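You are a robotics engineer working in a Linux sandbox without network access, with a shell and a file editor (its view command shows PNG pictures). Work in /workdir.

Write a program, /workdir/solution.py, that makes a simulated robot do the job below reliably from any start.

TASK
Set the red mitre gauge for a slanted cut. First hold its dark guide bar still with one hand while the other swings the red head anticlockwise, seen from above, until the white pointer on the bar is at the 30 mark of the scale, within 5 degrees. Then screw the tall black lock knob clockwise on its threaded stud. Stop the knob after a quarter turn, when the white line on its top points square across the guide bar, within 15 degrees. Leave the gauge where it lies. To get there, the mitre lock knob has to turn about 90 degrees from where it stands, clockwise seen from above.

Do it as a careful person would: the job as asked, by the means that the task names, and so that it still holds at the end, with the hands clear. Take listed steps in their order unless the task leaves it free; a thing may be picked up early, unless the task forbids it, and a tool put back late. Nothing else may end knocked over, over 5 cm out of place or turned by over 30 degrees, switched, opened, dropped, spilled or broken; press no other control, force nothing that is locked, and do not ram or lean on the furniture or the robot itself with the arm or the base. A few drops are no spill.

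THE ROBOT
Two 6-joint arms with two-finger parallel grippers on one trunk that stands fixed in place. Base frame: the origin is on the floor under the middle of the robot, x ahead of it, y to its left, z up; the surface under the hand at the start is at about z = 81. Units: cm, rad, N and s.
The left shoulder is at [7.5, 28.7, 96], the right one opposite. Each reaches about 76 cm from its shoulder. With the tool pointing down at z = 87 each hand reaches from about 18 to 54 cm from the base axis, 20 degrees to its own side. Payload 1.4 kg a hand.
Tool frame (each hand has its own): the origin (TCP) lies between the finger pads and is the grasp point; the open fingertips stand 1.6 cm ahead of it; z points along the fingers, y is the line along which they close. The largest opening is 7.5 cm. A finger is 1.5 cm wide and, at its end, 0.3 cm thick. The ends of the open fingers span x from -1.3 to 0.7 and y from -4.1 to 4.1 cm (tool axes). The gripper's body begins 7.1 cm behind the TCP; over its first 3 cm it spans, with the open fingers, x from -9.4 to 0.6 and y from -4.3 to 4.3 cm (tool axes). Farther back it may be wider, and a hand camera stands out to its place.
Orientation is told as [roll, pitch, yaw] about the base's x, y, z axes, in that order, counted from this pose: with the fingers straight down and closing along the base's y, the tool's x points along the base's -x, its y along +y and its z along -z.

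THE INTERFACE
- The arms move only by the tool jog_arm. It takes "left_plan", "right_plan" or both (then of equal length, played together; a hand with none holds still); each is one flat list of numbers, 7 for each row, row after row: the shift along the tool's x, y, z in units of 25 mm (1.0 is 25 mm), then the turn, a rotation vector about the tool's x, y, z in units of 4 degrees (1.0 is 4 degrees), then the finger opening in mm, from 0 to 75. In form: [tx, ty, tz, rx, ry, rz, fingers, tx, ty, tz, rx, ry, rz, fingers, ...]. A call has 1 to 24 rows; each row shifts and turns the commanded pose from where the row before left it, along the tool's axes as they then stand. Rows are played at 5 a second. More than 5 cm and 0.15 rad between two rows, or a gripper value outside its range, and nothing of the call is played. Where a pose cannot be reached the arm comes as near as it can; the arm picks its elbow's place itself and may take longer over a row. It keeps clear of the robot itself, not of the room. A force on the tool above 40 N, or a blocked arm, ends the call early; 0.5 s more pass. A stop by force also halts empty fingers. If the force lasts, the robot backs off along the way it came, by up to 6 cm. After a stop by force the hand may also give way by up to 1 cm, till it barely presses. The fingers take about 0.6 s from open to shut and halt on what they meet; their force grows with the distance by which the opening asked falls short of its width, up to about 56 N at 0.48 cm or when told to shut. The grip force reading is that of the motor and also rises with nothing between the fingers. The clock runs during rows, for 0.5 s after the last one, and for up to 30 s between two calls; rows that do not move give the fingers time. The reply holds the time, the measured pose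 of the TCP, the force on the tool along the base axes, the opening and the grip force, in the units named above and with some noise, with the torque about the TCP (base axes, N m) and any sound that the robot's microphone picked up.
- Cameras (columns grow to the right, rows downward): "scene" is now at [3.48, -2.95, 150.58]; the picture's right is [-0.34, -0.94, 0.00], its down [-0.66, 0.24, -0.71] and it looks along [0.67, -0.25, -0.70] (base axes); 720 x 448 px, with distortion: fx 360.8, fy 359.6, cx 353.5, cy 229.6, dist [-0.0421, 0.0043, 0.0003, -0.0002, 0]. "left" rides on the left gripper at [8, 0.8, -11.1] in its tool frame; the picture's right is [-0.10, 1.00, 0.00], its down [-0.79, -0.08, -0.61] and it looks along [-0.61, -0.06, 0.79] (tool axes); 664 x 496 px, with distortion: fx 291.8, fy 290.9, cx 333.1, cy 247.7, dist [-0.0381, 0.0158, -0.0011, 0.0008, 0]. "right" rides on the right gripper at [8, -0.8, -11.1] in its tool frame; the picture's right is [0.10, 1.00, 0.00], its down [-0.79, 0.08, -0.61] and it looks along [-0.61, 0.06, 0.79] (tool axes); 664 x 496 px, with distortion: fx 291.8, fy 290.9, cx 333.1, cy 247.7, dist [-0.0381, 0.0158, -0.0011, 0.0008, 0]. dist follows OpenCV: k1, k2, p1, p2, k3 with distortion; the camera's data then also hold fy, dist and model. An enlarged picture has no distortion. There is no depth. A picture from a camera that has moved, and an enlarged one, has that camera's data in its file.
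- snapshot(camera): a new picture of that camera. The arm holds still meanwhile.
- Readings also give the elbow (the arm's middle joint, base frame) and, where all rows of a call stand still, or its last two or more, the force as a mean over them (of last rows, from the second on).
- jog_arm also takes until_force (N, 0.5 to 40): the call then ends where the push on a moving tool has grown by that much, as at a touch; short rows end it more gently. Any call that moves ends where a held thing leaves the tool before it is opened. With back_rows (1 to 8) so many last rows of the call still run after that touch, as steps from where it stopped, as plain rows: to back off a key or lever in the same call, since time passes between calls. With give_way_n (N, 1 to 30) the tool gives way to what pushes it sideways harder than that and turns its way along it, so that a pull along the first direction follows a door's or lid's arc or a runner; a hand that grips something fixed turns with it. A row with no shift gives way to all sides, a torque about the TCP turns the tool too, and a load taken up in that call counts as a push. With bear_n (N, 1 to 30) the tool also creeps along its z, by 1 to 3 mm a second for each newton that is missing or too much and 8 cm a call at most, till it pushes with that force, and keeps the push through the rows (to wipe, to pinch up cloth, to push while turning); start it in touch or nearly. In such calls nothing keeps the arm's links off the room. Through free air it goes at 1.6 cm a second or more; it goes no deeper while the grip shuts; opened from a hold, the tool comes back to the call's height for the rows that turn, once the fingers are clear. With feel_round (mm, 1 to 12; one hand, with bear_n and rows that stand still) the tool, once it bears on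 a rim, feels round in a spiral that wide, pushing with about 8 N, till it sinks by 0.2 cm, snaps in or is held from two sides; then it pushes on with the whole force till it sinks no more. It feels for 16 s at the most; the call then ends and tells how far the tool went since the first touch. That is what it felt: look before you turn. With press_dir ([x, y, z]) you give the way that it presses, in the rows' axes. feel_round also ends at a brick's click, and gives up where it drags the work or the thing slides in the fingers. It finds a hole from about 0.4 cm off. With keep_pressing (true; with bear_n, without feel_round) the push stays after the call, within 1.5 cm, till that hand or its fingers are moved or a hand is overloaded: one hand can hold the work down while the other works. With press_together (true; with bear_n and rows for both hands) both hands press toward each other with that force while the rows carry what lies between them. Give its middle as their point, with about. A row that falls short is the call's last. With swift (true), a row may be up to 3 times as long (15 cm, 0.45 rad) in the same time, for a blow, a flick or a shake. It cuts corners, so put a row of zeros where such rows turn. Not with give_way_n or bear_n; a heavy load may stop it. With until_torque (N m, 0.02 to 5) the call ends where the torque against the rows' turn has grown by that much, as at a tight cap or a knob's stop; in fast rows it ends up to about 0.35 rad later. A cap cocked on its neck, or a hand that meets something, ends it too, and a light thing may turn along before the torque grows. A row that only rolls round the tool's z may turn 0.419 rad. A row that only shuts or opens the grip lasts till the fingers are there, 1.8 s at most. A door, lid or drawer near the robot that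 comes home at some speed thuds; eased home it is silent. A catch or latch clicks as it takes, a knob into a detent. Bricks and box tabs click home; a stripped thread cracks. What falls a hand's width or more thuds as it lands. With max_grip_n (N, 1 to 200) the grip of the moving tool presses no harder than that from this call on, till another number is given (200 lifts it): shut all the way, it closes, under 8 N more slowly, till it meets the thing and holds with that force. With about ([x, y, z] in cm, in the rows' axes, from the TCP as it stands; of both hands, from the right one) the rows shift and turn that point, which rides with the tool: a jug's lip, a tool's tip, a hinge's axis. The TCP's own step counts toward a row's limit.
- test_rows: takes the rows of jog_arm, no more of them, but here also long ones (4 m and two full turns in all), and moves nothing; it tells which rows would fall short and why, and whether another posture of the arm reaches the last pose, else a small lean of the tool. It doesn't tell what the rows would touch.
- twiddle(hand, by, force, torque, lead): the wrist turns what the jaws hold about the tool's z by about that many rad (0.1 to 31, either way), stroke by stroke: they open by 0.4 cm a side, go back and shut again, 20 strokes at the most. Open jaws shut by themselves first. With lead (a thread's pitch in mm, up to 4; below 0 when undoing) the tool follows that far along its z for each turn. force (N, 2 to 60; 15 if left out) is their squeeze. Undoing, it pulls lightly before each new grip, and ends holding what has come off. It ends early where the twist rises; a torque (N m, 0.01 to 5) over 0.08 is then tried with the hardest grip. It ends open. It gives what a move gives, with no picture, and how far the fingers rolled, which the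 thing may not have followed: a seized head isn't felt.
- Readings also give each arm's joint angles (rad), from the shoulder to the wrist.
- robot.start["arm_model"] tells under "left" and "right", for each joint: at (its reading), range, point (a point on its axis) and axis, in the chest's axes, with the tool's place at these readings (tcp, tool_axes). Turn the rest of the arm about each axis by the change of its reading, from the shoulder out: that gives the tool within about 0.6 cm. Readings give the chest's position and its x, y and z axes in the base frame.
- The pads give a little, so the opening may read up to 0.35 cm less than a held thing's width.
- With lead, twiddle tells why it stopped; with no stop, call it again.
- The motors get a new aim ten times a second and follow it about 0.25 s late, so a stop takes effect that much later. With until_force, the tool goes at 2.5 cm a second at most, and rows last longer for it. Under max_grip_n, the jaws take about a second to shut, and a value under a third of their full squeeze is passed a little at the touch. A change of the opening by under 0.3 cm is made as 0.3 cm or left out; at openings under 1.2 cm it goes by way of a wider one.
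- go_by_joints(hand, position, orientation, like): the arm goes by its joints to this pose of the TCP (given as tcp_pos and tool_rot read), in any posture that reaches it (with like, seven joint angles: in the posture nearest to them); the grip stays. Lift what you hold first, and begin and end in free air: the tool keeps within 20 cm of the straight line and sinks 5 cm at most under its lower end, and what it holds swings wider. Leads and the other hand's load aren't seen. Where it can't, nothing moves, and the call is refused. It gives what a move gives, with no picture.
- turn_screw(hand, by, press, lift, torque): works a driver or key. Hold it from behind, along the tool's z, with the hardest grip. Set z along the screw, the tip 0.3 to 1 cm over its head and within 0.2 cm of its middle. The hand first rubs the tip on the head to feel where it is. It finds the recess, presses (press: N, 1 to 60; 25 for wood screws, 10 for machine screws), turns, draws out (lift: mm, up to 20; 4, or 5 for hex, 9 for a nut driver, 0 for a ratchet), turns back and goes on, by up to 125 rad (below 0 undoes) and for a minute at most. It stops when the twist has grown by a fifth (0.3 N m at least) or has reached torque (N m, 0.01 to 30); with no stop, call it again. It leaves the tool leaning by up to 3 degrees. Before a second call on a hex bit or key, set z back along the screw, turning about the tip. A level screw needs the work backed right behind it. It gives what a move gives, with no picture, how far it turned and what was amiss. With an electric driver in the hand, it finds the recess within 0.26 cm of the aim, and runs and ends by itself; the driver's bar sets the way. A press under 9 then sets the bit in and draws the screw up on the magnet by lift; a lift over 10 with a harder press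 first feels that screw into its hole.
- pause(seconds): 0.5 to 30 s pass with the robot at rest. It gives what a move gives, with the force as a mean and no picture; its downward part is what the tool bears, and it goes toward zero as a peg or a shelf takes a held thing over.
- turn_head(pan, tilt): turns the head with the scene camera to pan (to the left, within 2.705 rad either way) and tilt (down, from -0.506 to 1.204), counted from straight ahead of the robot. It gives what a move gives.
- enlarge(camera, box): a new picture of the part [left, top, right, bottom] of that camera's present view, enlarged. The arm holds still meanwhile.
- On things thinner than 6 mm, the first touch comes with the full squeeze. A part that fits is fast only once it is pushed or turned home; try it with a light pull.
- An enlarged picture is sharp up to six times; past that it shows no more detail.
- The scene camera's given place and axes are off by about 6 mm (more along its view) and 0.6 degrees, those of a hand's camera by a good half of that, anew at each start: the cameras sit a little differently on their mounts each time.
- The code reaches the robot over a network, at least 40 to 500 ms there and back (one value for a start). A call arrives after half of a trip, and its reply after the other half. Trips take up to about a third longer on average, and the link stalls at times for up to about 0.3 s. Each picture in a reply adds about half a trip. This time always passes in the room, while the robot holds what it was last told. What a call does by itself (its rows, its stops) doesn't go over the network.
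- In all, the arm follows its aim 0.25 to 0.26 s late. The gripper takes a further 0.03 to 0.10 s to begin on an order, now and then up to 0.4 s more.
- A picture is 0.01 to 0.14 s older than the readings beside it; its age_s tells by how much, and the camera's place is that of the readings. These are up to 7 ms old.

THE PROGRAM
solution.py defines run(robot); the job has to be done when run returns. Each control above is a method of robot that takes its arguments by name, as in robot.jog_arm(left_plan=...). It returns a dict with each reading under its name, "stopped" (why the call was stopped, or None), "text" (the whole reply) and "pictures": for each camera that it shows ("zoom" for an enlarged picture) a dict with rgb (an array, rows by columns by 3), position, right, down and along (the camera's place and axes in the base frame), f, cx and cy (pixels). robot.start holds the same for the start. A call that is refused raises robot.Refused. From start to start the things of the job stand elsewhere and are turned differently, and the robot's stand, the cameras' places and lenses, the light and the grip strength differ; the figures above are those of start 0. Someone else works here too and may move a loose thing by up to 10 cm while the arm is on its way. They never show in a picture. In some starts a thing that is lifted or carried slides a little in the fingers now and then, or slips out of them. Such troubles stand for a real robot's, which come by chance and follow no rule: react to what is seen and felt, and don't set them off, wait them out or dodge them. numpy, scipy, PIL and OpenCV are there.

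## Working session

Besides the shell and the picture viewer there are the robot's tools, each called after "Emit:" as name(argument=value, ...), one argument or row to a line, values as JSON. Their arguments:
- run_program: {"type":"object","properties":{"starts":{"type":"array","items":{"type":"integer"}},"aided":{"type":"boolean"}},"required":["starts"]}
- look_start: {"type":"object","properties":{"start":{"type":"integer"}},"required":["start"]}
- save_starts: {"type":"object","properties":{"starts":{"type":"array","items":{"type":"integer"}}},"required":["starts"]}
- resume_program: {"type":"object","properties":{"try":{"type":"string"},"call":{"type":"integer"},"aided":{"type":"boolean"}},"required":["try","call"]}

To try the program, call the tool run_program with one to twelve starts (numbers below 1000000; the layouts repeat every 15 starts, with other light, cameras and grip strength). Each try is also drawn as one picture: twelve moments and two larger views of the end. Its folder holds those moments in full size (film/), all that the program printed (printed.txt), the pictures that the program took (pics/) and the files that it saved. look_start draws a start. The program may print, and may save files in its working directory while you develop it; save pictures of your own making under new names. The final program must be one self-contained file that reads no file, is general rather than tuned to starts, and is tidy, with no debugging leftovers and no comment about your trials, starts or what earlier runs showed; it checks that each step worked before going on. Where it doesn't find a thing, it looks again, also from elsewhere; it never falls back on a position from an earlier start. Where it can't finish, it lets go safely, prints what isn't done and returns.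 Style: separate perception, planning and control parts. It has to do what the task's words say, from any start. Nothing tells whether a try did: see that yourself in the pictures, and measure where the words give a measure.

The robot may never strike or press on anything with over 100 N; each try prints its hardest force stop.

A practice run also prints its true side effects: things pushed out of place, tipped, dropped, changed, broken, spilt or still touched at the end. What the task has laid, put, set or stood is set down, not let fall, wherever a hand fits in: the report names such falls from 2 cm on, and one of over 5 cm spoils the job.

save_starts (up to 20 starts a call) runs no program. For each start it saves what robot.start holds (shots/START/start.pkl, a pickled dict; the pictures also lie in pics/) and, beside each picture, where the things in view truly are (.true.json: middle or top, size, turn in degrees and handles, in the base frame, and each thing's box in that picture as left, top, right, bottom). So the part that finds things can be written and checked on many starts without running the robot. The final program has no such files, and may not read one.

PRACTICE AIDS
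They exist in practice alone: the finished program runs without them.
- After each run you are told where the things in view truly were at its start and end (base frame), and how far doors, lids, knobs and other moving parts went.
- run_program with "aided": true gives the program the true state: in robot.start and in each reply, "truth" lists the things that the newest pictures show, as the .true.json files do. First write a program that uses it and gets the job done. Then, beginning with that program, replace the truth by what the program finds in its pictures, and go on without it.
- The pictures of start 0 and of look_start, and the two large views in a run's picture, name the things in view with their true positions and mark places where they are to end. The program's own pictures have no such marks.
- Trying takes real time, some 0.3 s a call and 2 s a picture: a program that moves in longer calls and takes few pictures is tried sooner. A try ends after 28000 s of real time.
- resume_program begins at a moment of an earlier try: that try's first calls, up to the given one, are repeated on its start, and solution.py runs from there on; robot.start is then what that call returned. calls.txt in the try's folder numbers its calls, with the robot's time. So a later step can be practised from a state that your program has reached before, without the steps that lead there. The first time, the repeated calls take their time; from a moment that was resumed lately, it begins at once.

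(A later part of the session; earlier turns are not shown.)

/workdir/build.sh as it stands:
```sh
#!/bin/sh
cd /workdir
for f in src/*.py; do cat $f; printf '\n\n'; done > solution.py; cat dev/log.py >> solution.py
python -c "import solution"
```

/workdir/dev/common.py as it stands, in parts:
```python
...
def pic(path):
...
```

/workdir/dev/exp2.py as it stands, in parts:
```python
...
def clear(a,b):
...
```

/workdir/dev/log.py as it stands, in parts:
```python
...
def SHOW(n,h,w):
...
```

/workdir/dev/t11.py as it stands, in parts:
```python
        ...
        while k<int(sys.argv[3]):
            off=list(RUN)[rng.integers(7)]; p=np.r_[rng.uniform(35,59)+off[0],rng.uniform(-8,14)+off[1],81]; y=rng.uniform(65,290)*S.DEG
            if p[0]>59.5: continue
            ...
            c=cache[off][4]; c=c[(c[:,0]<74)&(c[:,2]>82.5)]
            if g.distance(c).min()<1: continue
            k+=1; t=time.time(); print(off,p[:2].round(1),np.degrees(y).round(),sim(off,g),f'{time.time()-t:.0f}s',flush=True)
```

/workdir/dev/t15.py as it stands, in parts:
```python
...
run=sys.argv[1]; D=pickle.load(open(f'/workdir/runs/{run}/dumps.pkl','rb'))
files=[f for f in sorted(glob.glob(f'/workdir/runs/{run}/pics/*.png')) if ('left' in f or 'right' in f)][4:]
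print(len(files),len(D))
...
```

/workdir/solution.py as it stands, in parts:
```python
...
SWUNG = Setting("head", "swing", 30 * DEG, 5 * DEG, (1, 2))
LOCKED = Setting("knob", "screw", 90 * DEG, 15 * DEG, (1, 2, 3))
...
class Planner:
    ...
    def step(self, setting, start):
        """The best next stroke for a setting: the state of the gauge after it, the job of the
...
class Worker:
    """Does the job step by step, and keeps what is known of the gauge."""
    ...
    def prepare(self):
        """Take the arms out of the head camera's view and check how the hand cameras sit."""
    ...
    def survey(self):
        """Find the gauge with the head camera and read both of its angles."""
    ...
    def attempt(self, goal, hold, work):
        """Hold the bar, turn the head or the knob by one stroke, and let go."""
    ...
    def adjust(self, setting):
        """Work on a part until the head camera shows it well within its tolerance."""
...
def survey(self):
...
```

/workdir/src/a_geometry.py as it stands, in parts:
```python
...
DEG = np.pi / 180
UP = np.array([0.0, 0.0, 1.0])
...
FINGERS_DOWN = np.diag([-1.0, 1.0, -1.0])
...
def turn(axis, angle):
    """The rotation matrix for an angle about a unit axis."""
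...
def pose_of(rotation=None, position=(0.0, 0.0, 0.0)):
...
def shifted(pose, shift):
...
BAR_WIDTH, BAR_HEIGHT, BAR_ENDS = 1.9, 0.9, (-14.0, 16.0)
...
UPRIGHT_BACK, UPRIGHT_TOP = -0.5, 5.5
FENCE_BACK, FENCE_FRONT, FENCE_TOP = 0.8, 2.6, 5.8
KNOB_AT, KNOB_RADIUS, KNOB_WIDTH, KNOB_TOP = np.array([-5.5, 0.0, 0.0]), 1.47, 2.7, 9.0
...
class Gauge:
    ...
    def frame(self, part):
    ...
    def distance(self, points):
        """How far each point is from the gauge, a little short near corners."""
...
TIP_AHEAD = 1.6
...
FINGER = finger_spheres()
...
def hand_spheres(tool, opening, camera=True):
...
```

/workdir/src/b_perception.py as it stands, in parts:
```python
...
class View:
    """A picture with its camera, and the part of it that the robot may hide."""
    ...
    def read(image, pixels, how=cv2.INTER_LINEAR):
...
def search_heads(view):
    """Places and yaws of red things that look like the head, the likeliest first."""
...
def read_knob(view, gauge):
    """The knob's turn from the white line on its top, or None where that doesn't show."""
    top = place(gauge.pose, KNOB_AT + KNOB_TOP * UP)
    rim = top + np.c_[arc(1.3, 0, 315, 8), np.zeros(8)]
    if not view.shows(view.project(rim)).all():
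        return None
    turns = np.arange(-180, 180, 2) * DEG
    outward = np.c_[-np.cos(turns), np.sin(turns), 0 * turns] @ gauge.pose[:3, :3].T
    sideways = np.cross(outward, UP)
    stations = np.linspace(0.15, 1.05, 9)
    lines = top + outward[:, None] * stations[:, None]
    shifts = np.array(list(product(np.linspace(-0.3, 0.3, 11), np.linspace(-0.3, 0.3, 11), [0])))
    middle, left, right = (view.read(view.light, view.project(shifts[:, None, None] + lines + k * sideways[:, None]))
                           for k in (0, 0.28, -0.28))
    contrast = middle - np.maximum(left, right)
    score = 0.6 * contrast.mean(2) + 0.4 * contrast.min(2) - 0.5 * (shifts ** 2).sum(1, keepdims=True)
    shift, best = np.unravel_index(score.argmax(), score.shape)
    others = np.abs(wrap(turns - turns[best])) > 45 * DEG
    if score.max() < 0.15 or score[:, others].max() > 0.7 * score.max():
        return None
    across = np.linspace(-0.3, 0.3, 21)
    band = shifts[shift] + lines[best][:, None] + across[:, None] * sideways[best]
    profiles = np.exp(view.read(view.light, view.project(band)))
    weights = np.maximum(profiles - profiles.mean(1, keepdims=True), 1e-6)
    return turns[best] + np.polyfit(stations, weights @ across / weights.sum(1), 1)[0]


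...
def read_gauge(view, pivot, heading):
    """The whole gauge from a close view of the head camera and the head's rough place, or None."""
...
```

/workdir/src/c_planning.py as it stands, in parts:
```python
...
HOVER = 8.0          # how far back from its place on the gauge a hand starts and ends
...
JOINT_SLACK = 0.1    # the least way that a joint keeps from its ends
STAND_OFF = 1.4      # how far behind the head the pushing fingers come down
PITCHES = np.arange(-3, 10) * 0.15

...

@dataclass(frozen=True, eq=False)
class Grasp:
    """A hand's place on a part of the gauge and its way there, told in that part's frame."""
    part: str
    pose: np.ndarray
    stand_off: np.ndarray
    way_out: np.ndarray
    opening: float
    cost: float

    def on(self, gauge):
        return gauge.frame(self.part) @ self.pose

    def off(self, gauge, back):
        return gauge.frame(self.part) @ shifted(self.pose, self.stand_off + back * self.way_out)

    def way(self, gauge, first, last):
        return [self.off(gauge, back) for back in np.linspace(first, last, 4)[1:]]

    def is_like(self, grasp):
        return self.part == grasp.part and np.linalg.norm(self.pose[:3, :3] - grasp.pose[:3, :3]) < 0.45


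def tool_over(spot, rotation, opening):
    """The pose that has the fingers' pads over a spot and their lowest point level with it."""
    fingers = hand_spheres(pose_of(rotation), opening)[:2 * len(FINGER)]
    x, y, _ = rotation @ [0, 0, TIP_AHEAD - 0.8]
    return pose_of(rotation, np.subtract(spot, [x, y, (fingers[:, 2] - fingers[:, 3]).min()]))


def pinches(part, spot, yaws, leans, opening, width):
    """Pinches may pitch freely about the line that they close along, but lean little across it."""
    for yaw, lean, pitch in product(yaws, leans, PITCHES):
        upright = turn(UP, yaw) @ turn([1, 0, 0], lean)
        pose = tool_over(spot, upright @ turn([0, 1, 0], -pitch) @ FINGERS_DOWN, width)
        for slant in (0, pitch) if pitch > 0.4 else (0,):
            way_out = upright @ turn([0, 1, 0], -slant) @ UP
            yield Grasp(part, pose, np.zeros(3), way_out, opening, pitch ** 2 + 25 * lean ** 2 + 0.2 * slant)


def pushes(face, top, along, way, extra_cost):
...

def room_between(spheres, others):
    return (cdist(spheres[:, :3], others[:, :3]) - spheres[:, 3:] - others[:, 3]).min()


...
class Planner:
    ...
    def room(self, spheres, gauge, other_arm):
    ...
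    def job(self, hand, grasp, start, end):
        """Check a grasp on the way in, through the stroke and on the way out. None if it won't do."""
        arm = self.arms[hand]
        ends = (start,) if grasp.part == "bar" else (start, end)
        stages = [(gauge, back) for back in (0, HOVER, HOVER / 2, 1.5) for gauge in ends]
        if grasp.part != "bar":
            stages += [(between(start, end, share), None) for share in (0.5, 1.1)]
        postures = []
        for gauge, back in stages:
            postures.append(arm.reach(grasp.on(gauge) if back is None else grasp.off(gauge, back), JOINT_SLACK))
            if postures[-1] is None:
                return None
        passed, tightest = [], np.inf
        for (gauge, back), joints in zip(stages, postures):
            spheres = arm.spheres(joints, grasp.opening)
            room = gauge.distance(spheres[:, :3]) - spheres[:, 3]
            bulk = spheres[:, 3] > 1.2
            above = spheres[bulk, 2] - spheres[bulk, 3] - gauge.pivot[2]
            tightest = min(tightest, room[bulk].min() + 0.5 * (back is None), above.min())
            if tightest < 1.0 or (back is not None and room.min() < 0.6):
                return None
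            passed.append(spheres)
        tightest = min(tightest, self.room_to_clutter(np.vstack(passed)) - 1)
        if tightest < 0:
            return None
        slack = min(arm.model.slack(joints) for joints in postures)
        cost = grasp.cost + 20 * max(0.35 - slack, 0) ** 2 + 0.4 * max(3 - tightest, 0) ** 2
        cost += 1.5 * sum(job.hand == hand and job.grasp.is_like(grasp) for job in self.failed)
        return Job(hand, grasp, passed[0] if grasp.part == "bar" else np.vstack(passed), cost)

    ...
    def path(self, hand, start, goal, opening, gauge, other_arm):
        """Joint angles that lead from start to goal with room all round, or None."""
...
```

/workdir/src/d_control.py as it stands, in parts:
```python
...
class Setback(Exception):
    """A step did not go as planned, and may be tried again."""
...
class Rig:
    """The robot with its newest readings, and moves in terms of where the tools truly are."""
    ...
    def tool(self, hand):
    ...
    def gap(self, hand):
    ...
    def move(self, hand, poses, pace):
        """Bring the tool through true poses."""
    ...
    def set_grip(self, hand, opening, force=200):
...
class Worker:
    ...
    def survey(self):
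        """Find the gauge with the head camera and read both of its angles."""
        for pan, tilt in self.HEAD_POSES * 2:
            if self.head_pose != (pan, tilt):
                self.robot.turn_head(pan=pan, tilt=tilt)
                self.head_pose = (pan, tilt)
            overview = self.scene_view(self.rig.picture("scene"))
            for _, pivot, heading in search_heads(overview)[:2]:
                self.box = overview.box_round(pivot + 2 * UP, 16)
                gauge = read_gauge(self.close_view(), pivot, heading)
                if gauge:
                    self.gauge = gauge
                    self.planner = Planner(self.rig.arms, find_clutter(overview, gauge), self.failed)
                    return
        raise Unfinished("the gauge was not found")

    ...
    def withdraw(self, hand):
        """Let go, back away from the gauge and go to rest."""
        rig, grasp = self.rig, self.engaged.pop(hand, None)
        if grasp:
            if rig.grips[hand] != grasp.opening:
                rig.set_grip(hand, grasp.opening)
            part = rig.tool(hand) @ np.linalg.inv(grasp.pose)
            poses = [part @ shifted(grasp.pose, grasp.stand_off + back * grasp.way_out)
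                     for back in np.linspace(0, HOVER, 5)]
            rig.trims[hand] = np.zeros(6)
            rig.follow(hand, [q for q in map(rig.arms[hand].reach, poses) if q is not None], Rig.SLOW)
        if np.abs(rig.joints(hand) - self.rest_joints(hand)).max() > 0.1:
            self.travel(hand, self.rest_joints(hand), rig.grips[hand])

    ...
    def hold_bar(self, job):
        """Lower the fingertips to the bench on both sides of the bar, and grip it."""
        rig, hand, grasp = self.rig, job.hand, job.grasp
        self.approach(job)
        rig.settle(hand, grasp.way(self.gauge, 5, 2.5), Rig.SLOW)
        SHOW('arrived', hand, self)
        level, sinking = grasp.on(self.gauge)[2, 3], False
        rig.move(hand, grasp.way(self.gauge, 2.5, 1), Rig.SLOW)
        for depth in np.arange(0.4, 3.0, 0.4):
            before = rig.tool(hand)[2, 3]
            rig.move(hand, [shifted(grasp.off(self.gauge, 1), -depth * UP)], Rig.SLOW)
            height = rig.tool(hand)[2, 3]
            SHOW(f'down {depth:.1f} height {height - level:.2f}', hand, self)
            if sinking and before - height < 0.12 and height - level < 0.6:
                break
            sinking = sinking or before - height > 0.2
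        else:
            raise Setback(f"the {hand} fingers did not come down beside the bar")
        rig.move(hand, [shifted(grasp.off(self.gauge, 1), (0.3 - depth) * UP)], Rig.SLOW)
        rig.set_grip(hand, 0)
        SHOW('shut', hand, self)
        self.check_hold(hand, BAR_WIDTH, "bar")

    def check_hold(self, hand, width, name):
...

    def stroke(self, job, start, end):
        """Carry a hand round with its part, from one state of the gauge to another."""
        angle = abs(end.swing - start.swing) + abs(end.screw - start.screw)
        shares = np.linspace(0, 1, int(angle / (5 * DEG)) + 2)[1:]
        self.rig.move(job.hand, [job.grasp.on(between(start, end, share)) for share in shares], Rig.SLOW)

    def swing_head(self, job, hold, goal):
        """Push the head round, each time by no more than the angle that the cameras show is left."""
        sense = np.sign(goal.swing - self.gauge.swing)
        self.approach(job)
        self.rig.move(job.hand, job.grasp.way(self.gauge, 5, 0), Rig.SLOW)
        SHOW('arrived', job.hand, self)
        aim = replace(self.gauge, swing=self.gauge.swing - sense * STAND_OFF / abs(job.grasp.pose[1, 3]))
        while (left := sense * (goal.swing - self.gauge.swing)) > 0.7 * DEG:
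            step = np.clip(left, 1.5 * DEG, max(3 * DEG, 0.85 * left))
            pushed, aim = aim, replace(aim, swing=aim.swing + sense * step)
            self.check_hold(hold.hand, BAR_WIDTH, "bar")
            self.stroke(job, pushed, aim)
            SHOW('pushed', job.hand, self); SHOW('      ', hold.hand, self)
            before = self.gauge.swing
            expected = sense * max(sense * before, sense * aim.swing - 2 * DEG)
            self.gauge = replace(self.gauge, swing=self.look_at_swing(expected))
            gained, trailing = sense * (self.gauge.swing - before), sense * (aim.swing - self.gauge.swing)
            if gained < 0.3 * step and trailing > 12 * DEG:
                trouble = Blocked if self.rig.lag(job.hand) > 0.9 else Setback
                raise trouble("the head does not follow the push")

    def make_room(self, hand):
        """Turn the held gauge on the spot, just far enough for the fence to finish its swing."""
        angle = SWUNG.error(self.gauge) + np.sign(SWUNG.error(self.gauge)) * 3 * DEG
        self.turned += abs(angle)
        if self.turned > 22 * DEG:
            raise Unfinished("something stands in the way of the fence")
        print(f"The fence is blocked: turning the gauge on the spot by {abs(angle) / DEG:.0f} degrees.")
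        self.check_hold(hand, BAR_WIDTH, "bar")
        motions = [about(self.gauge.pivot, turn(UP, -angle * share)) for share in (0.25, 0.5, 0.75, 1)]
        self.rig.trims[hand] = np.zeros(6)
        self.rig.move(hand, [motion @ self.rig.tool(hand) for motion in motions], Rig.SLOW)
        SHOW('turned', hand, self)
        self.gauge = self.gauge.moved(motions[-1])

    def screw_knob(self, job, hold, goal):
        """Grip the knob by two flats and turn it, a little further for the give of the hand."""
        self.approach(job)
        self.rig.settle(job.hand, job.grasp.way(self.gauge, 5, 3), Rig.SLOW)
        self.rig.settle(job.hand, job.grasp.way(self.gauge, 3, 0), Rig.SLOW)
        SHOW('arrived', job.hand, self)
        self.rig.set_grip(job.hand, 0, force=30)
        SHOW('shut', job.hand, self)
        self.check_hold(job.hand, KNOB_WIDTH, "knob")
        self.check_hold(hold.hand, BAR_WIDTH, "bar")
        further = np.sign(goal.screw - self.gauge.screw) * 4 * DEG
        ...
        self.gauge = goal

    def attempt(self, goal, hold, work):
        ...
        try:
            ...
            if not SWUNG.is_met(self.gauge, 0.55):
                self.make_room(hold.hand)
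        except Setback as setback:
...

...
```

View /workdir/dev/a.png

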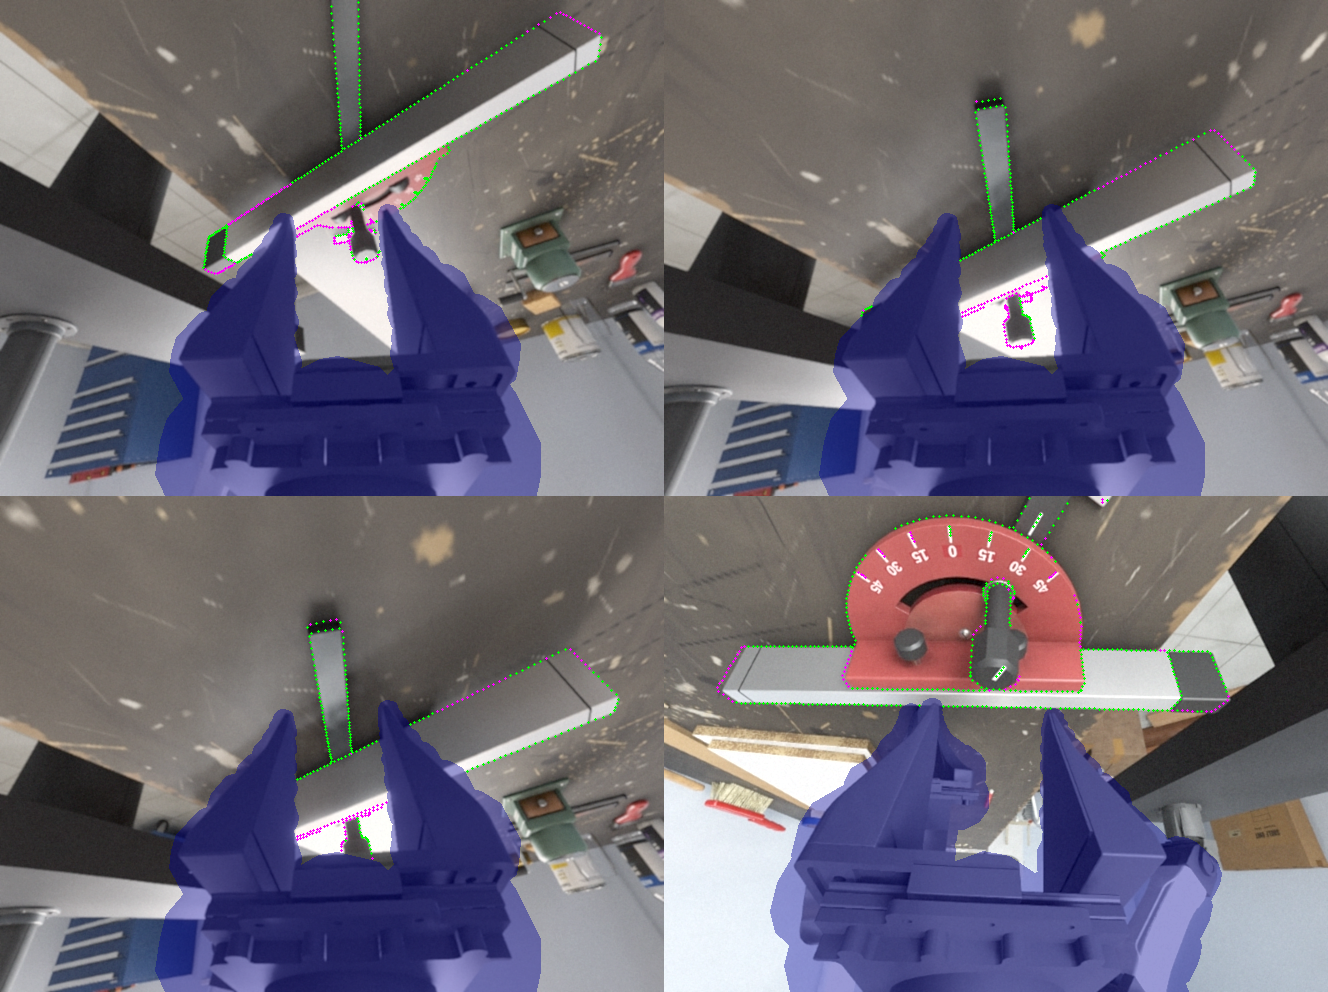

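```bash
cd /workdir && python3 - <<'E'
p='src/c_planning.py'; s=open(p).read()
old=s[s.index('@dataclass(frozen=True, eq=False)\nclass Grasp'):s.index('def room_between')]
new='''@dataclass(frozen=True, eq=False)
class Grasp:
    """A hand's place on a part of the gauge and its way there, told in that part's frame."""
    part: str
    pose: np.ndarray
    way_out: np.ndarray
    cost: float
    width: float = 0.0       # of what the fingers pinch; they stay shut where this is 0
    stand_off: float = 0.0   # how far along x from its place the hand comes down

    @property
    def opening(self):
        return self.width + 2.7 if self.width else 0.0

    def backed(self, back):
        return shifted(self.pose, [self.stand_off, 0, 0] + back * self.way_out)

    def on(self, gauge):
        return gauge.frame(self.part) @ self.pose

    def off(self, gauge, back):
        return gauge.frame(self.part) @ self.backed(back)

    def way(self, gauge, first, last):
        return [self.off(gauge, back) for back in np.linspace(first, last, 4)[1:]]

    def is_like(self, grasp):
        return self.part == grasp.part and np.linalg.norm((self.pose - grasp.pose)[:3, :3]) < 0.45


def tool_axes(yaw, lean, pitch):
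    """Fingers that point down but for a lean along their closing line and a pitch about it."""
    return turn(UP, yaw) @ turn([1, 0, 0], lean) @ turn([0, 1, 0], -pitch) @ FINGERS_DOWN


def tool_over(spot, rotation, opening):
    """The pose that has the fingers' pads over a spot and their lowest point level with it."""
    fingers = hand_spheres(pose_of(rotation), opening)[:2 * len(FINGER)]
    x, y, _ = rotation @ [0, 0, TIP_AHEAD - (0.8 if opening else 0.3)]
    return pose_of(rotation, np.subtract(spot, [x, y, (fingers[:, 2] - fingers[:, 3]).min()]))


def pinches(part, spot, yaws, leans, width):
    """Pinches may pitch freely about the line that they close along, but lean little."""
    for yaw, lean, pitch in product(yaws, leans, PITCHES):
        pose = tool_over(spot, tool_axes(yaw, lean, pitch), width)
        for slant in (0, pitch) if pitch > 0.4 else (0,):
            cost = pitch ** 2 + 25 * lean ** 2 + 0.2 * slant
            yield Grasp(part, pose, -tool_axes(yaw, lean, slant)[:, 2], cost, width)


def presses(x):
    """Shut fingers that bear on the top of the bar."""
    for yaw, lean, pitch in product(np.arange(0, 360, 30) * DEG, (-0.3, 0, 0.3), (0, 0.3, 0.6)):
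        pose = tool_over((x, 0, BAR_HEIGHT), tool_axes(yaw, lean, pitch), 0)
        yield Grasp("bar", pose, UP, LAST_RESORT + pitch ** 2 + 2 * lean ** 2)


def pushes(face, top, along, way, toll):
    """Shut fingers against the head's upright face at x = face, pushing along x or against it."""
    yaws, leans = np.arange(0, 360, 20) * DEG, np.arange(-2, 3) * 0.2
    for yaw, lean, pitch in product(yaws, leans, PITCHES[1:-2]):
        rotation = tool_axes(yaw, lean, pitch)
        overhang = max(-way * rotation[0, 2], 0)
        if overhang > 0.65:
            continue
        pose = tool_over((0, along, 3.2), rotation, 0)
        x, y, z, radius = hand_spheres(pose, 0)[:2 * len(FINGER)].T
        bulge = radius ** 2 - np.maximum(z - top, 0) ** 2
        forward = np.where(bulge > 0, way * x + np.sqrt(np.abs(bulge)), -np.inf)
        touching = forward > forward.max() - 0.25
        pose[:2, 3] += face - way * forward.max(), along - y[touching].mean()
        for slant in (0, 1) if pitch > 0.4 else (0,):
            cost = toll + pitch ** 2 + 2 * lean ** 2 + 3 * overhang ** 2 + 0.1 * slant
            yield Grasp("head", pose, -rotation[:, 2] if slant else UP, cost, stand_off=-1.4 * way)


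def grasps_on(part, sense=1):
    """The head is pushed on its red upright, failing that on the fence that it carries.
    The knob is pinched by two flats. The bar is pinched, failing that pressed down."""
    if part == "head":
        return [*pushes(UPRIGHT_BACK, UPRIGHT_TOP, -7.7 * sense, 1, 0),
                *pushes(FENCE_FRONT, FENCE_TOP, 13 * sense, -1, LAST_RESORT)]
    if part == "knob":
        flats = np.arange(22.5, 360, 45) * DEG
        return [*pinches(part, (0, 0, 6.7), flats, np.arange(-2, 3) * 0.1, KNOB_WIDTH)]
    return [grasp for x in (14.3, 12.5, 10.5, 8.5) for grasp in (
        *pinches(part, (x, 0, 0), (0, np.pi), np.arange(-3, 4) * 0.1, BAR_WIDTH), *presses(x))]


'''
s=s.replace(old,new)
s=s.replace("STAND_OFF = 1.4      # how far behind the head the pushing fingers come down\n","LAST_RESORT = 7.0    # the added cost of a grasp that is used only where no other will do\n")
s=s.replace("for back in (0, HOVER, HOVER / 2, 1.5) for gauge in ends]","for back in (0, HOVER, HOVER / 2, 1.5) for gauge in ends]")
s=s.replace('''            if tightest < 1.0 or (back is not None and room.min() < 0.6):''','''            touches = back is None or (back == 0 and not grasp.width and not grasp.stand_off)
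            if tightest < 1.0 or (room.min() < 0.6 and not touches):''')
open(p,'w').write(s)

p='src/d_control.py'; s=open(p).read()
s=s.replace('''            poses = [part @ shifted(grasp.pose, grasp.stand_off + back * grasp.way_out)
                     for back in np.linspace(0, HOVER, 5)]
''','''            poses = [part @ grasp.backed(back) for back in np.linspace(0, HOVER, 5)]
''')
old=s[s.index("        rig.move(hand, [shifted(grasp.off(self.gauge, 1), (0.3 - depth) * UP)], Rig.SLOW)"):s.index('    def stroke(')]
s=s.replace(old,'''        depth += -0.3 if grasp.width else 0.8
        rig.move(hand, [shifted(grasp.off(self.gauge, 1), -depth * UP)], Rig.SLOW)
        rig.set_grip(hand, 0)
        SHOW('shut', hand, self)
        self.check_hold(job)

    def check_hold(self, job):
        sunk = job.grasp.on(self.gauge)[2, 3] - self.rig.tool(job.hand)[2, 3]
        if abs(self.rig.gap(job.hand) - job.grasp.width) > 0.45 or (not job.grasp.width and sunk > 0.45):
            raise Setback(f"the {job.hand} hand does not hold the {job.grasp.part}")

''')
s=s.replace('self.check_hold(hold.hand, BAR_WIDTH, "bar")','self.check_hold(hold)').replace('self.check_hold(job.hand, KNOB_WIDTH, "knob")','self.check_hold(job)')
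s=s.replace('def make_room(self, hand):','def make_room(self, hold):').replace('self.make_room(hold.hand)','self.make_room(hold)').replace('''        self.check_hold(hand, BAR_WIDTH, "bar")
''','''        self.check_hold(hold)
        hand = hold.hand
''')
s=s.replace('''aim = replace(self.gauge, swing=self.gauge.swing - sense * STAND_OFF / abs(job.grasp.pose[1, 3]))''','''aim = replace(self.gauge, swing=self.gauge.swing - job.grasp.stand_off / job.grasp.pose[1, 3])''')
s=s.replace('''"""Lower the fingertips to the bench on both sides of the bar, and grip it."""''','''"""Lower the fingertips till they touch; then grip the bar, or bear down on it."""''')
s=s.replace("did not come down beside the bar","did not come down at the bar")
s=s.replace('''                if gauge:
                    self.gauge = gauge
''','''                if gauge:
                    if self.gauge and np.linalg.norm((gauge.pivot - self.gauge.pivot)[:2]) > 1.5:
                        self.failed.clear()
                    self.gauge = gauge
''')
open(p,'w').write(s)
p='dev/t11.py'; s=open(p).read()
s=s.replace("rng.uniform(35,59)+off[0],rng.uniform(-8,14)+off[1]","rng.uniform(48,59),rng.normal(1,5)+off[1]").replace("g.distance(c).min()<1","g.distance(c).min()<1.5"); open(p,'w').write(s)
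E
grep -n "stand_off\|STAND_OFF" src/*.py
(OMP_NUM_THREADS=1 timeout 560 python3 dev/t11.py rand 3 45 > dev/o1.txt 2>&1 & OMP_NUM_THREADS=1 timeout 560 python3 dev/t11.py rand 4 45 > dev/o2.txt 2>&1; wait); cat dev/o1.txt dev/o2.txt | sort -t']' -k2 -n | grep -v "head:[12]([0-4]\..)', 'knob:[1234]([0-4]\..)'\]"; cat dev/o1.txt dev/o2.txt | wc -l
```

```text
src/c_planning.py:41:    stand_off: float = 0.0   # how far along x from its place the hand comes down
src/c_planning.py:48:        return shifted(self.pose, [self.stand_off, 0, 0] + back * self.way_out)
src/c_planning.py:107:            yield Grasp("head", pose, -rotation[:, 2] if slant else UP, cost, stand_off=-1.4 * way)
src/c_planning.py:175:            touches = back is None or (back == 0 and not grasp.width and not grasp.stand_off)
src/d_control.py:282:        aim = replace(self.gauge, swing=self.gauge.swing - job.grasp.stand_off / job.grasp.pose[1, 3])
(10, 0) [55.7  0. ] 65.0 ['head:2(5.5)', 'knob:1(4.0)'] 11s
(5, -20) [ 56.5 -20.6] 69.0 ['head:4(17.7)', 'knob:NONE@0'] 24s
(10, 0) [53.6  9.3] 83.0 ['head:1(11.2)', 'knob:2(1.6)'] 10s
(5, -20) [ 53.8 -13.7] 85.0 ['head:2(5.1)', 'knob:1(3.0)'] 18s
(5, -20) [54.9 -7.7] 90.0 ['head:1(12.4)', 'knob:1(10.0)'] 21s
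(0, 0) [54.5 -4.1] 98.0 ['head:4(3.7)', 'knob:2(0.9)'] 39s
(0, -20) [ 54.7 -15.5] 106.0 ['head:3(5.5)', 'knob:1(2.6)'] 28s
(0, 0) [52.2  6.4] 106.0 ['head:1(8.9)', 'knob:1(2.1)'] 9s
(10, 0) [53.8  3.9] 110.0 ['head:1(8.1)', 'knob:1(1.4)'] 12s
(0, 0) [58.6  4.8] 113.0 ['head:1(8.4)', 'knob:2(2.6)'] 10s
(0, -5) [56.2  1.1] 114.0 ['head:1(8.1)', 'knob:2(1.4)'] 15s
(0, -20) [ 58.3 -14.1] 125.0 ['head:1(8.5)', 'knob:2(2.0)'] 16s
(0, -20) [ 56.2 -18.7] 193.0 ['head:NONE@0'] 3s
(0, -20) [ 53.4 -19. ] 199.0 ['head:1(3.2)', 'knob:NONE@0'] 6s
(0, -20) [ 57.1 -17.6] 219.0 ['head:1(2.7)', 'knob:NONE@0'] 6s
(5, -20) [ 58.6 -29.8] 242.0 ['head:NONE@0'] 3s
(5, -20) [ 52.1 -28.6] 274.0 ['head:NONE@0'] 3s
63
```

```bash
cd /workdir && cat > dev/force2.py <<'E'

# forced test: press holds only; knob unheld in the second half
_grasps=grasps_on
def grasps_on(part,sense=1):
    g=_grasps(part,sense)
    return [x for x in g if not x.width] if part=='bar' else g
def work(self):
    self.prepare(); self.survey()
    self.adjust(SWUNG)
    self.adjust(replace(LOCKED,goal=45*DEG))
    Worker.hold_bar=lambda s,j: None
    ch=Worker.check_hold
    Worker.check_hold=lambda s,j: None if j.grasp.part=='bar' else ch(s,j)
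    self.attempt(*self.planner.step(LOCKED,self.gauge)); self.survey()
Worker.work=work
E
./build.sh; cat dev/force2.py >> solution.py; python3 -c "import ast;ast.parse(open('/workdir/solution.py').read())"
```

```text
(no output)
```

Emit:
run_program(
  starts=[13,14],
)

```text
start 13: the program ran to its end; ended at 236 s after 107 calls; force stops 0; side effects: none; picture: runs/014_start13/film.png
truly, at the start (base frame, cm): mitre gauge middle [36.4, -12.2, 81.4], turned 130.0 degrees; mitre head middle [38.0, -14.2, 83.4], turned to 0.0 degrees (shut 0.0, open 45.0); mitre lock knob middle [40.5, -17.2, 87.0], turned to 0.0 degrees (shut 0.0, open 120.0); left fence knob middle [35.6, -17.0, 84.8], turned to 120.0 degrees (shut 0.0, open 120.0); mitre fence middle [35.9, -11.7, 84.4], slid to 0.0 (shut 0.0, open 5.0); right fence knob middle [41.1, -12.4, 84.8], turned to 120.0 degrees (shut 0.0, open 120.0); sharpener crank middle [50.9, -40.0, 89.7], turned to 0.0 degrees (shut 0.0, open 360.0); shavings drawer middle [57.0, -39.5, 82.8], slid to 0.0 (shut 0.0, open 4.0); pencil middle [30.0, 40.0, 81.4], turned -90.0 degrees
truly, at the end (base frame, cm): mitre gauge middle [36.7, -12.1, 81.4], turned 127.0 degrees; mitre head middle [38.7, -13.6, 83.4], turned to 30.2 degrees (shut 0.0, open 45.0); mitre lock knob middle [40.6, -17.3, 87.0], turned to 89.2 degrees (shut 0.0, open 120.0); pencil middle [30.0, 40.0, 81.4], turned -90.0 degrees; sharpener crank middle [50.9, -40.0, 89.7], turned to 0.0 degrees (shut 0.0, open 360.0); left fence knob middle [37.9, -17.1, 84.8], turned to 120.0 degrees (shut 0.0, open 120.0); shavings drawer middle [57.0, -39.5, 82.8], slid to 0.0 (shut 0.0, open 4.0); short pine board middle [40.0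, -70.0, 81.9], turned -88.0 degrees; mitre fence middle [35.7, -12.3, 84.4], slid to 0.0 (shut 0.0, open 5.0); blue tape hook middle [51.4, 64.9, 82.8], slid to -0.0 (shut 0.0, open 4.0); blue tape lock middle [54.9, 64.0, 82.8], slid to 0.0 (shut 0.0, open 0.7); right fence knob middle [40.7, -10.5, 84.8], turned to 120.0 degrees (shut 0.0, open 120.0); small white panel middle [63.5, 34.0, 83.4], turned -92.0 degrees; blue tape measure middle [54.5, 67.7, 83.0], turned -80.0 degrees; large white panel middle [63.0, 35.0, 81.8], turned -89.0 degrees; steel rod middle [64.0, -53.2, 81.5], turned -5.0 degrees
truly, parts that move: mitre head turns from 0 (shut) to 45 (open) degrees: 0 at the start, 0 to 30.3 on the way, 30.2 at the end; mitre lock knob turns from 0 (shut) to 120 (open) degrees: 0 at the start, 0 to 89.2 on the way, 89.2 at the end; left fence knob turns from 0 (shut) to 120 (open) degrees: 120 at the start, 120 to 120 on the way, 120 at the end; mitre fence slides from 0 (shut) to 50 (open) mm: 0 at the start, 0 to 0 on the way, 0 at the end; right fence knob turns from 0 (shut) to 120 (open) degrees: 120 at the start, 120 to 120 on the way, 120 at the end; sharpener crank turns from 0 (shut) to 360 (open) degrees: 0 at the start, 0 to 0 on the way, 0 at the end; shavings drawer slides from 0 (shut) to 40 (open) mm: 0 at the start, 0 to 0 on the way, 0 at the end; blue tape hook slides from 0 (shut) to 40 (open) mm: -0 at the start, -0 to -0 on the way, -0 at the end
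  0.1] F [0.4, 0.6, 1.3] T [0.01, 0.05, 0.0] gap 0.0 38.0 []
down 1.2 height 0.10 l at [14.68 -0.06  2.63] lag [ 0.13 -0.07  0.64] [-0.6 -0.2  0.1] F [0.5, 1.2, 2.7] T [0.03, 0.1, 0.01] gap 0.0 38.0 []
down 1.6 height 0.08 l at [14.6  -0.04  2.61] lag [ 0.16 -0.15  1.03] [-0.9 -0.4  0.1] F [-0.5, 1.6, 4.1] T [0.09, 0.1, -0.01] gap 0.0 37.6 []
shut l at [14.36 -0.1   2.55] lag [ 0.35 -0.29  1.79] [-1.1 -1.3  0.3] F [-1.1, 1.4, 9.8] T [0.12, 0.18, -0.04] gap 0.0 37.1 []
look right [0.3  0.29 0.39] [-0.35  1.78  0.64] 382 0.86 [0.11 0.1  0.08]
look right [0.07 0.14 0.08] [-0.18  0.6   0.34] 372 0.85 [0.14 0.1  0.09]
look right [0.07 0.03 0.03] [0.02 0.31 0.16] 369 0.84 [0.11 0.07 0.07]
arrived r at [-5.6   0.27  8.39] lag [0.05 0.05 0.43] [ 0.1 -0.5  0. ] F [-0.3, 0.8, 1.7] T [-0.05, 0.03, -0.04] gap 5.44 0.1 []
shut r at [-5.63  0.29  8.34] lag [0.05 0.01 0.38] [ 0.1 -0.5  0. ] F [-0.2, 0.2, 2.0] T [-0.08, 0.24, 0.04] gap 2.58 31.1 []
screwed r at [-5.38  0.27  8.37] lag [0.03 0.06 0.41] [-0.2 -0.2  2.1] F [3.9, 1.4, 3.1] T [-0.15, 0.19, 0.29] gap 2.58 30.1 []
        l at [14.28 -0.13  2.54] lag [ 0.42 -0.33  1.78] [-1.2 -1.8  0.2] F [-2.1, 2.2, 8.0] T [0.08, 0.12, 0.01] gap 0.0 37.4 []
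survey (array([ 36.63, -13.72,  80.76]), array([129.41,  30.45]), 473, 118, np.float64(0.85)) 46.60986820277759
plan knob [30.45 90.  ] l at[14.7 -0.   2.5] yaw90 p-0.00 l0.30 sl0.00 c7.18 | r at[-0.2  0.1  8.4] yaw-22 p0.30 l0.00 sl0.00 c0.10 room 8.7
moved? (array([ 0.01, -0.  , -0.01]), np.float64(0.0), 443, np.float64(0.85))
look right [ 0.12 -0.11  0.05] [-0.03  0.36 -0.15] 416 0.86 [0.14 0.1  0.09]
look right [ 0.02 -0.02  0.01] [-0.01  0.04 -0.01] 413 0.86 [0.13 0.09 0.09]
look right [ 0.1  -0.01  0.03] [0.04 0.47 0.16] 409 0.85 [0.1  0.07 0.07]
arrived r at [-5.64  0.2   8.4 ] lag [ 0.18 -0.11  0.46] [ 0.  -0.4 -0.3] F [2.0, 0.2, 1.9] T [-0.04, 0.07, 0.03] gap 5.37 0.1 []
shut r at [-5.61  0.21  8.32] lag [ 0.16 -0.09  0.38] [ 0.1 -0.5 -0.3] F [-0.4, -1.2, 2.4] T [0.02, 0.17, 0.07] gap 2.58 30.2 []
screwed r at [-5.44  0.27  8.32] lag [ 0.11 -0.15  0.38] [-0.3 -0.4  1.6] F [1.7, 0.4, 2.9] T [-0.21, 0.02, 0.28] gap 2.58 29.9 []
        l at [ 48.56 -29.01  22.32] lag [ 0.18  0.07 -0.17] [ 0.3 -0.1 -0.3] F [0.5, 0.7, 0.6] T [0.05, 0.0, -0.04] gap 0.0 36.8 []
survey (array([ 36.91, -13.63,  80.72]), array([126.71,  30.48]), 484, 130, np.float64(0.85)) 89.42638494039707
Done: the head is at 30.5 degrees; its mark is 30.
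Done: the knob is at 89.4 degrees; its mark is 90.

start 14: the program ran to its end; ended at 222 s after 106 calls; force stops 0; side effects: none; picture: runs/014_start14/film.png
truly, at the start (base frame, cm): mitre gauge middle [57.7, -18.2, 81.4], turned -86.0 degrees; mitre head middle [57.5, -15.6, 83.4], turned to 0.0 degrees (shut 0.0, open 45.0); mitre lock knob middle [57.2, -11.7, 87.0], turned to 0.0 degrees (shut 0.0, open 120.0); pencil middle [35.0, 30.0, 81.4], turned -90.0 degrees; right fence knob middle [53.9, -15.3, 84.8], turned to 120.0 degrees (shut 0.0, open 120.0); mitre fence middle [57.7, -18.9, 84.4], slid to 0.0 (shut 0.0, open 5.0); left fence knob middle [61.1, -14.8, 84.8], turned to 120.0 degrees (shut 0.0, open 120.0); sharpener crank middle [55.9, -50.0, 89.7], turned to 0.0 degrees (shut 0.0, open 360.0)
truly, at the end (base frame, cm): mitre gauge middle [58.5, -18.1, 81.4], turned -90.0 degrees; mitre head middle [57.7, -15.8, 83.4], turned to 29.7 degrees (shut 0.0, open 45.0); mitre lock knob middle [58.5, -11.6, 87.0], turned to 89.1 degrees (shut 0.0, open 120.0); pencil middle [35.0, 30.0, 81.4], turned -90.0 degrees; sharpener crank middle [55.9, -50.0, 89.7], turned to 0.0 degrees (shut 0.0, open 360.0); shavings drawer middle [62.0, -49.5, 82.8], slid to 0.0 (shut 0.0, open 4.0); blue tape measure middle [59.5, 57.7, 83.0], turned -80.0 degrees; right fence knob middle [54.3, -17.0, 84.8], turned to 120.0 degrees (shut 0.0, open 120.0); mitre fence middle [59.3, -18.6, 84.4], slid to 0.0 (shut 0.0, open 5.0)
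truly, parts that move: mitre head turns from 0 (shut) to 45 (open) degrees: 0 at the start, 0 to 31.7 on the way, 29.7 at the end; mitre lock knob turns from 0 (shut) to 120 (open) degrees: 0 at the start, 0 to 89.1 on the way, 89.1 at the end; right fence knob turns from 0 (shut) to 120 (open) degrees: 120 at the start, 120 to 120 on the way, 120 at the end; mitre fence slides from 0 (shut) to 50 (open) mm: 0 at the start, 0 to 0 on the way, 0 at the end; left fence knob turns from 0 (shut) to 120 (open) degrees: 120 at the start, 120 to 120 on the way, 120 at the end; sharpener crank turns from 0 (shut) to 360 (open) degrees: 0 at the start, 0 to 0 on the way, 0 at the end; blue tape hook slides from 0 (shut) to 40 (open) mm: -0 at the start, -0 to -0 on the way, -0 at the end; blue tape lock slides from 0 (shut) to 7 (open) mm: 0 at the start, 0 to 0 on the way, 0 at the end
1.6] T [-0.03, 0.06, -0.01] gap 0.0 32.3 []
down 1.6 height 0.02 r at [14.23 -0.21  2.6 ] lag [0.04 0.11 0.8 ] [-0.  -0.6 -0.1] F [1.9, -0.2, 3.3] T [0.03, 0.12, -0.04] gap 0.0 32.6 []
down 2.0 height -0.01 r at [14.23 -0.2   2.58] lag [0.04 0.11 1.18] [-0.  -0.7 -0.2] F [0.9, 0.0, 2.6] T [-0.03, 0.08, -0.04] gap 0.0 32.7 []
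shut r at [14.23 -0.2   2.5 ] lag [0.03 0.11 1.9 ] [-0.  -0.7 -0.2] F [-1.1, 1.8, 7.1] T [0.09, 0.19, 0.01] gap 0.0 32.2 []
look left [0.01 0.04 0.11] [-0.13 -0.09 -0.18] 409 0.87 [0.06 0.1  0.11]
look left [-0.05  0.07  0.05] [-0.1   0.31  0.21] 233 0.74 [0.07 0.1  0.05]
look left [-0.09 -0.21 -0.07] [ 0.11 -0.18 -0.25] 255 0.82 [0.07 0.09 0.05]
arrived l at [-5.67 -0.69  8.33] lag [-0.27 -0.07  0.52] [-0.4 -0.5  0.1] F [-5.9, 6.0, -0.4] T [-0.07, 0.02, 0.06] gap 5.42 0.1 []
shut l at [-5.65 -0.6   8.27] lag [-0.18 -0.08  0.46] [-0.5 -0.2 -0.1] F [-5.1, 4.4, 0.3] T [-0.18, -0.04, -0.04] gap 2.73 29.3 []
screwed l at [-5.87 -0.03  8.3 ] lag [ 0.02 -0.32  0.43] [-0.9 -0.4  1.2] F [-5.1, 1.6, -0.6] T [-0.12, 0.1, 0.22] gap 2.62 29.4 []
        r at [14.24  0.06  2.57] lag [0.28 0.12 1.99] [-0.3 -1.5 -0.2] F [-2.2, 0.8, 6.7] T [0.08, -0.01, -0.01] gap 0.0 32.8 []
survey (array([ 59.62, -16.65,  80.32]), array([-87.44,  30.59]), 460, 133, np.float64(0.77)) 44.87174232952033
plan knob [30.59 90.  ] r at[14.2 -0.5  2.6] yaw120 p0.30 l-0.30 sl0.00 c7.27 | l at[ 0.3 -0.6  8.2] yaw112 p1.05 l0.10 sl1.05 c3.30 room 6.5
moved? (array([ 0.03,  0.04, -0.04]), np.float64(0.3), 261, np.float64(0.75))
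look left [0.11 0.15 0.04] [-0.04 -0.19 -0.09] 418 0.86 [0.07 0.1  0.1 ]
look left [-0.02  0.08 -0.01] [-0.04  0.33  0.09] 248 0.76 [0.07 0.11 0.05]
look left [-0.12 -0.2   0.02] [ 0.11 -0.07 -0.2 ] 248 0.79 [0.07 0.09 0.05]
arrived l at [-5.64 -0.65  8.25] lag [-0.18 -0.04  0.52] [-0.8 -0.6  0.3] F [-10.4, 8.8, 0.1] T [-0.04, -0.09, 0.02] gap 5.42 0.0 []
shut l at [-5.66 -0.64  8.25] lag [-0.17 -0.02  0.52] [-0.7 -0.5  0. ] F [-6.5, 4.9, 0.6] T [-0.23, -0.06, -0.01] gap 2.73 29.5 []
screwed l at [-6.06 -0.04  8.29] lag [ 0.04 -0.08  0.54] [-1.2  0.3  1.5] F [-6.0, 3.2, -0.5] T [-0.06, 0.18, 0.24] gap 2.6 28.2 []
        r at [ 24.37 -30.59  23.02] lag [-0.16 -0.09 -0.24] [-0.3 -0.1  0.3] F [1.8, 0.2, 0.5] T [-0.04, 0.0, -0.01] gap 0.0 32.6 []
survey (array([ 60.2 , -16.54,  80.13]), array([-90.1 ,  29.69]), 468, 141, np.float64(0.78)) 88.82842028044826
Done: the head is at 29.7 degrees; its mark is 30.
Done: the knob is at 88.8 degrees; its mark is 90.
```

```bash
cd /workdir && cat > dev/t16.py <<'E'
import sys; sys.path.insert(0,'/workdir/dev')
from common import *
src=''.join(open(f).read() for f in ('/workdir/src/a_geometry.py','/workdir/src/b_perception.py'))
src=src.replace("    if score.max() < 0.15 or","    INFO.append((round(float(score.max()),2),round(float(score[:, others].max()/score.max()),2)))\n    if score.max() < 0.15 or")
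S=types.ModuleType('S'); sys.modules['S']=S; S.INFO=[]; S.LOG=lambda *a: S.INFO.append(a); exec(src,S.__dict__)
for run in sys.argv[1:]:
    fs=sorted(glob.glob(f'{run}/pics/*.png')); out=[]
    pairs=[(a,b) for a,b in zip(fs,fs[1:]) if 'scene' in a and 'zoom' in b]
    for a,b in (pairs[0],pairs[-1]):
        H=S.search_heads(S.View(pic(a))); S.INFO.clear(); g=S.read_gauge(S.View(pic(b)),H[0][1],H[0][2]); f=S.INFO[-1][1]
        out.append(f"heads {[round(float(h[0]),2) for h in H]} share {f[4]} bar {f[3]} knob {S.INFO[-2] if len(S.INFO)>1 else None}")
    print(run[5:],' | '.join(out),flush=True)
E
(OMP_NUM_THREADS=1 python3 dev/t16.py runs/010* runs/011* > dev/o1.txt 2>&1 & OMP_NUM_THREADS=1 python3 dev/t16.py runs/012* runs/013* runs/014* > dev/o2.txt 2>&1; wait); cat dev/o1.txt dev/o2.txt
```

```text
010_start0 heads [0.86] share 0.91 bar 97 knob (0.91, 0.18) | heads [0.83] share 0.86 bar 77 knob (0.95, 0.06)
010_start14 heads [0.87] share 0.82 bar 161 knob (1.06, 0.1) | heads [0.97] share 0.8 bar 137 knob (1.13, 0.2)
010_start4 heads [0.87, 0.44] share 0.79 bar 165 knob (0.91, 0.14) | heads [0.89, 0.45] share 0.92 bar 159 knob (0.83, 0.19)
010_start7 heads [0.9] share 0.83 bar 131 knob (0.93, 0.14) | heads [0.8] share 0.81 bar 130 knob (0.88, 0.11)
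011_start10 heads [0.89] share 0.87 bar 161 knob (0.95, 0.13) | heads [0.88] share 0.9 bar 155 knob (0.95, 0.19)
011_start11 heads [0.96] share 0.83 bar 165 knob (0.81, 0.15) | heads [0.92] share 0.85 bar 174 knob (0.93, 0.07)
011_start12 heads [0.84] share 0.86 bar 160 knob (0.94, 0.14) | heads [0.86] share 0.9 bar 159 knob (0.89, 0.19)
011_start3 heads [0.93] share 0.87 bar 164 knob (0.86, 0.09) | heads [0.99] share 0.83 bar 147 knob (0.88, 0.15)
011_start5 heads [0.87] share 0.87 bar 157 knob (1.11, 0.19) | heads [0.86] share 0.92 bar 151 knob (1.14, 0.21)
011_start6 heads [0.88] share 0.88 bar 175 knob (0.96, 0.14) | heads [0.89] share 0.89 bar 164 knob (1.05, 0.22)
012_start1 heads [0.9] share 0.87 bar 164 knob (0.91, 0.13) | heads [0.89] share 0.83 bar 131 knob (0.83, 0.07)
012_start20 heads [0.88] share 0.89 bar 159 knob (1.2, 0.16) | heads [0.86] share 0.92 bar 158 knob (1.22, 0.25)
012_start21 heads [0.88] share 0.89 bar 174 knob (0.97, 0.16) | heads [0.9] share 0.89 bar 156 knob (0.96, 0.17)
012_start9 heads [0.94] share 0.83 bar 125 knob (0.83, 0.16) | heads [0.93] share 0.84 bar 120 knob (0.82, 0.15)
013_start11 heads [0.96] share 0.83 bar 164 knob (0.8, 0.15) | heads [0.88] share 0.84 bar 173 knob (0.93, 0.08)
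013_start8 heads [0.89] share 0.84 bar 169 knob (0.79, 0.14) | heads [0.89] share 0.81 bar 163 knob (0.76, 0.09)
014_start13 heads [0.92] share 0.87 bar 118 knob (0.76, 0.12) | heads [0.93] share 0.85 bar 130 knob (0.81, 0.14)
014_start14 heads [0.88] share 0.84 bar 161 knob (1.08, 0.08) | heads [0.94] share 0.78 bar 141 knob (1.13, 0.2)
```

Emit:
save_starts(
  starts=[40,41,42,43,44,45,46,47,48,49,50,51,52,53,54,55,56,57,58,59],
)

```text
shots/40: start.pkl, pics/000_scene.true.json, pics/000_right.true.json, pics/000_left.true.json
shots/41: start.pkl, pics/000_scene.true.json, pics/000_right.true.json, pics/000_left.true.json
shots/42: start.pkl, pics/000_scene.true.json, pics/000_right.true.json, pics/000_left.true.json
shots/43: start.pkl, pics/000_scene.true.json, pics/000_right.true.json, pics/000_left.true.json
shots/44: start.pkl, pics/000_scene.true.json, pics/000_right.true.json, pics/000_left.true.json
shots/45: start.pkl, pics/000_scene.true.json, pics/000_right.true.json, pics/000_left.true.json
shots/46: start.pkl, pics/000_scene.true.json, pics/000_right.true.json, pics/000_left.true.json
shots/47: start.pkl, pics/000_scene.true.json, pics/000_right.true.json, pics/000_left.true.json
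shots/48: start.pkl, pics/000_scene.true.json, pics/000_right.true.json, pics/000_left.true.json
shots/49: start.pkl, pics/000_scene.true.json, pics/000_right.true.json, pics/000_left.true.json
shots/50: start.pkl, pics/000_scene.true.json, pics/000_right.true.json, pics/000_left.true.json
shots/51: start.pkl, pics/000_scene.true.json, pics/000_right.true.json, pics/000_left.true.json
shots/52: start.pkl, pics/000_scene.true.json, pics/000_right.true.json, pics/000_left.true.json
shots/53: start.pkl, pics/000_scene.true.json, pics/000_right.true.json, pics/000_left.true.json
shots/54: start.pkl, pics/000_scene.true.json, pics/000_right.true.json, pics/000_left.true.json
shots/55: start.pkl, pics/000_scene.true.json, pics/000_right.true.json, pics/000_left.true.json
shots/56: start.pkl, pics/000_scene.true.json, pics/000_right.true.json, pics/000_left.true.json
shots/57: start.pkl, pics/000_scene.true.json, pics/000_right.true.json, pics/000_left.true.json
shots/58: start.pkl, pics/000_scene.true.json, pics/000_right.true.json, pics/000_left.true.json
shots/59: start.pkl, pics/000_scene.true.json, pics/000_right.true.json, pics/000_left.true.json
```

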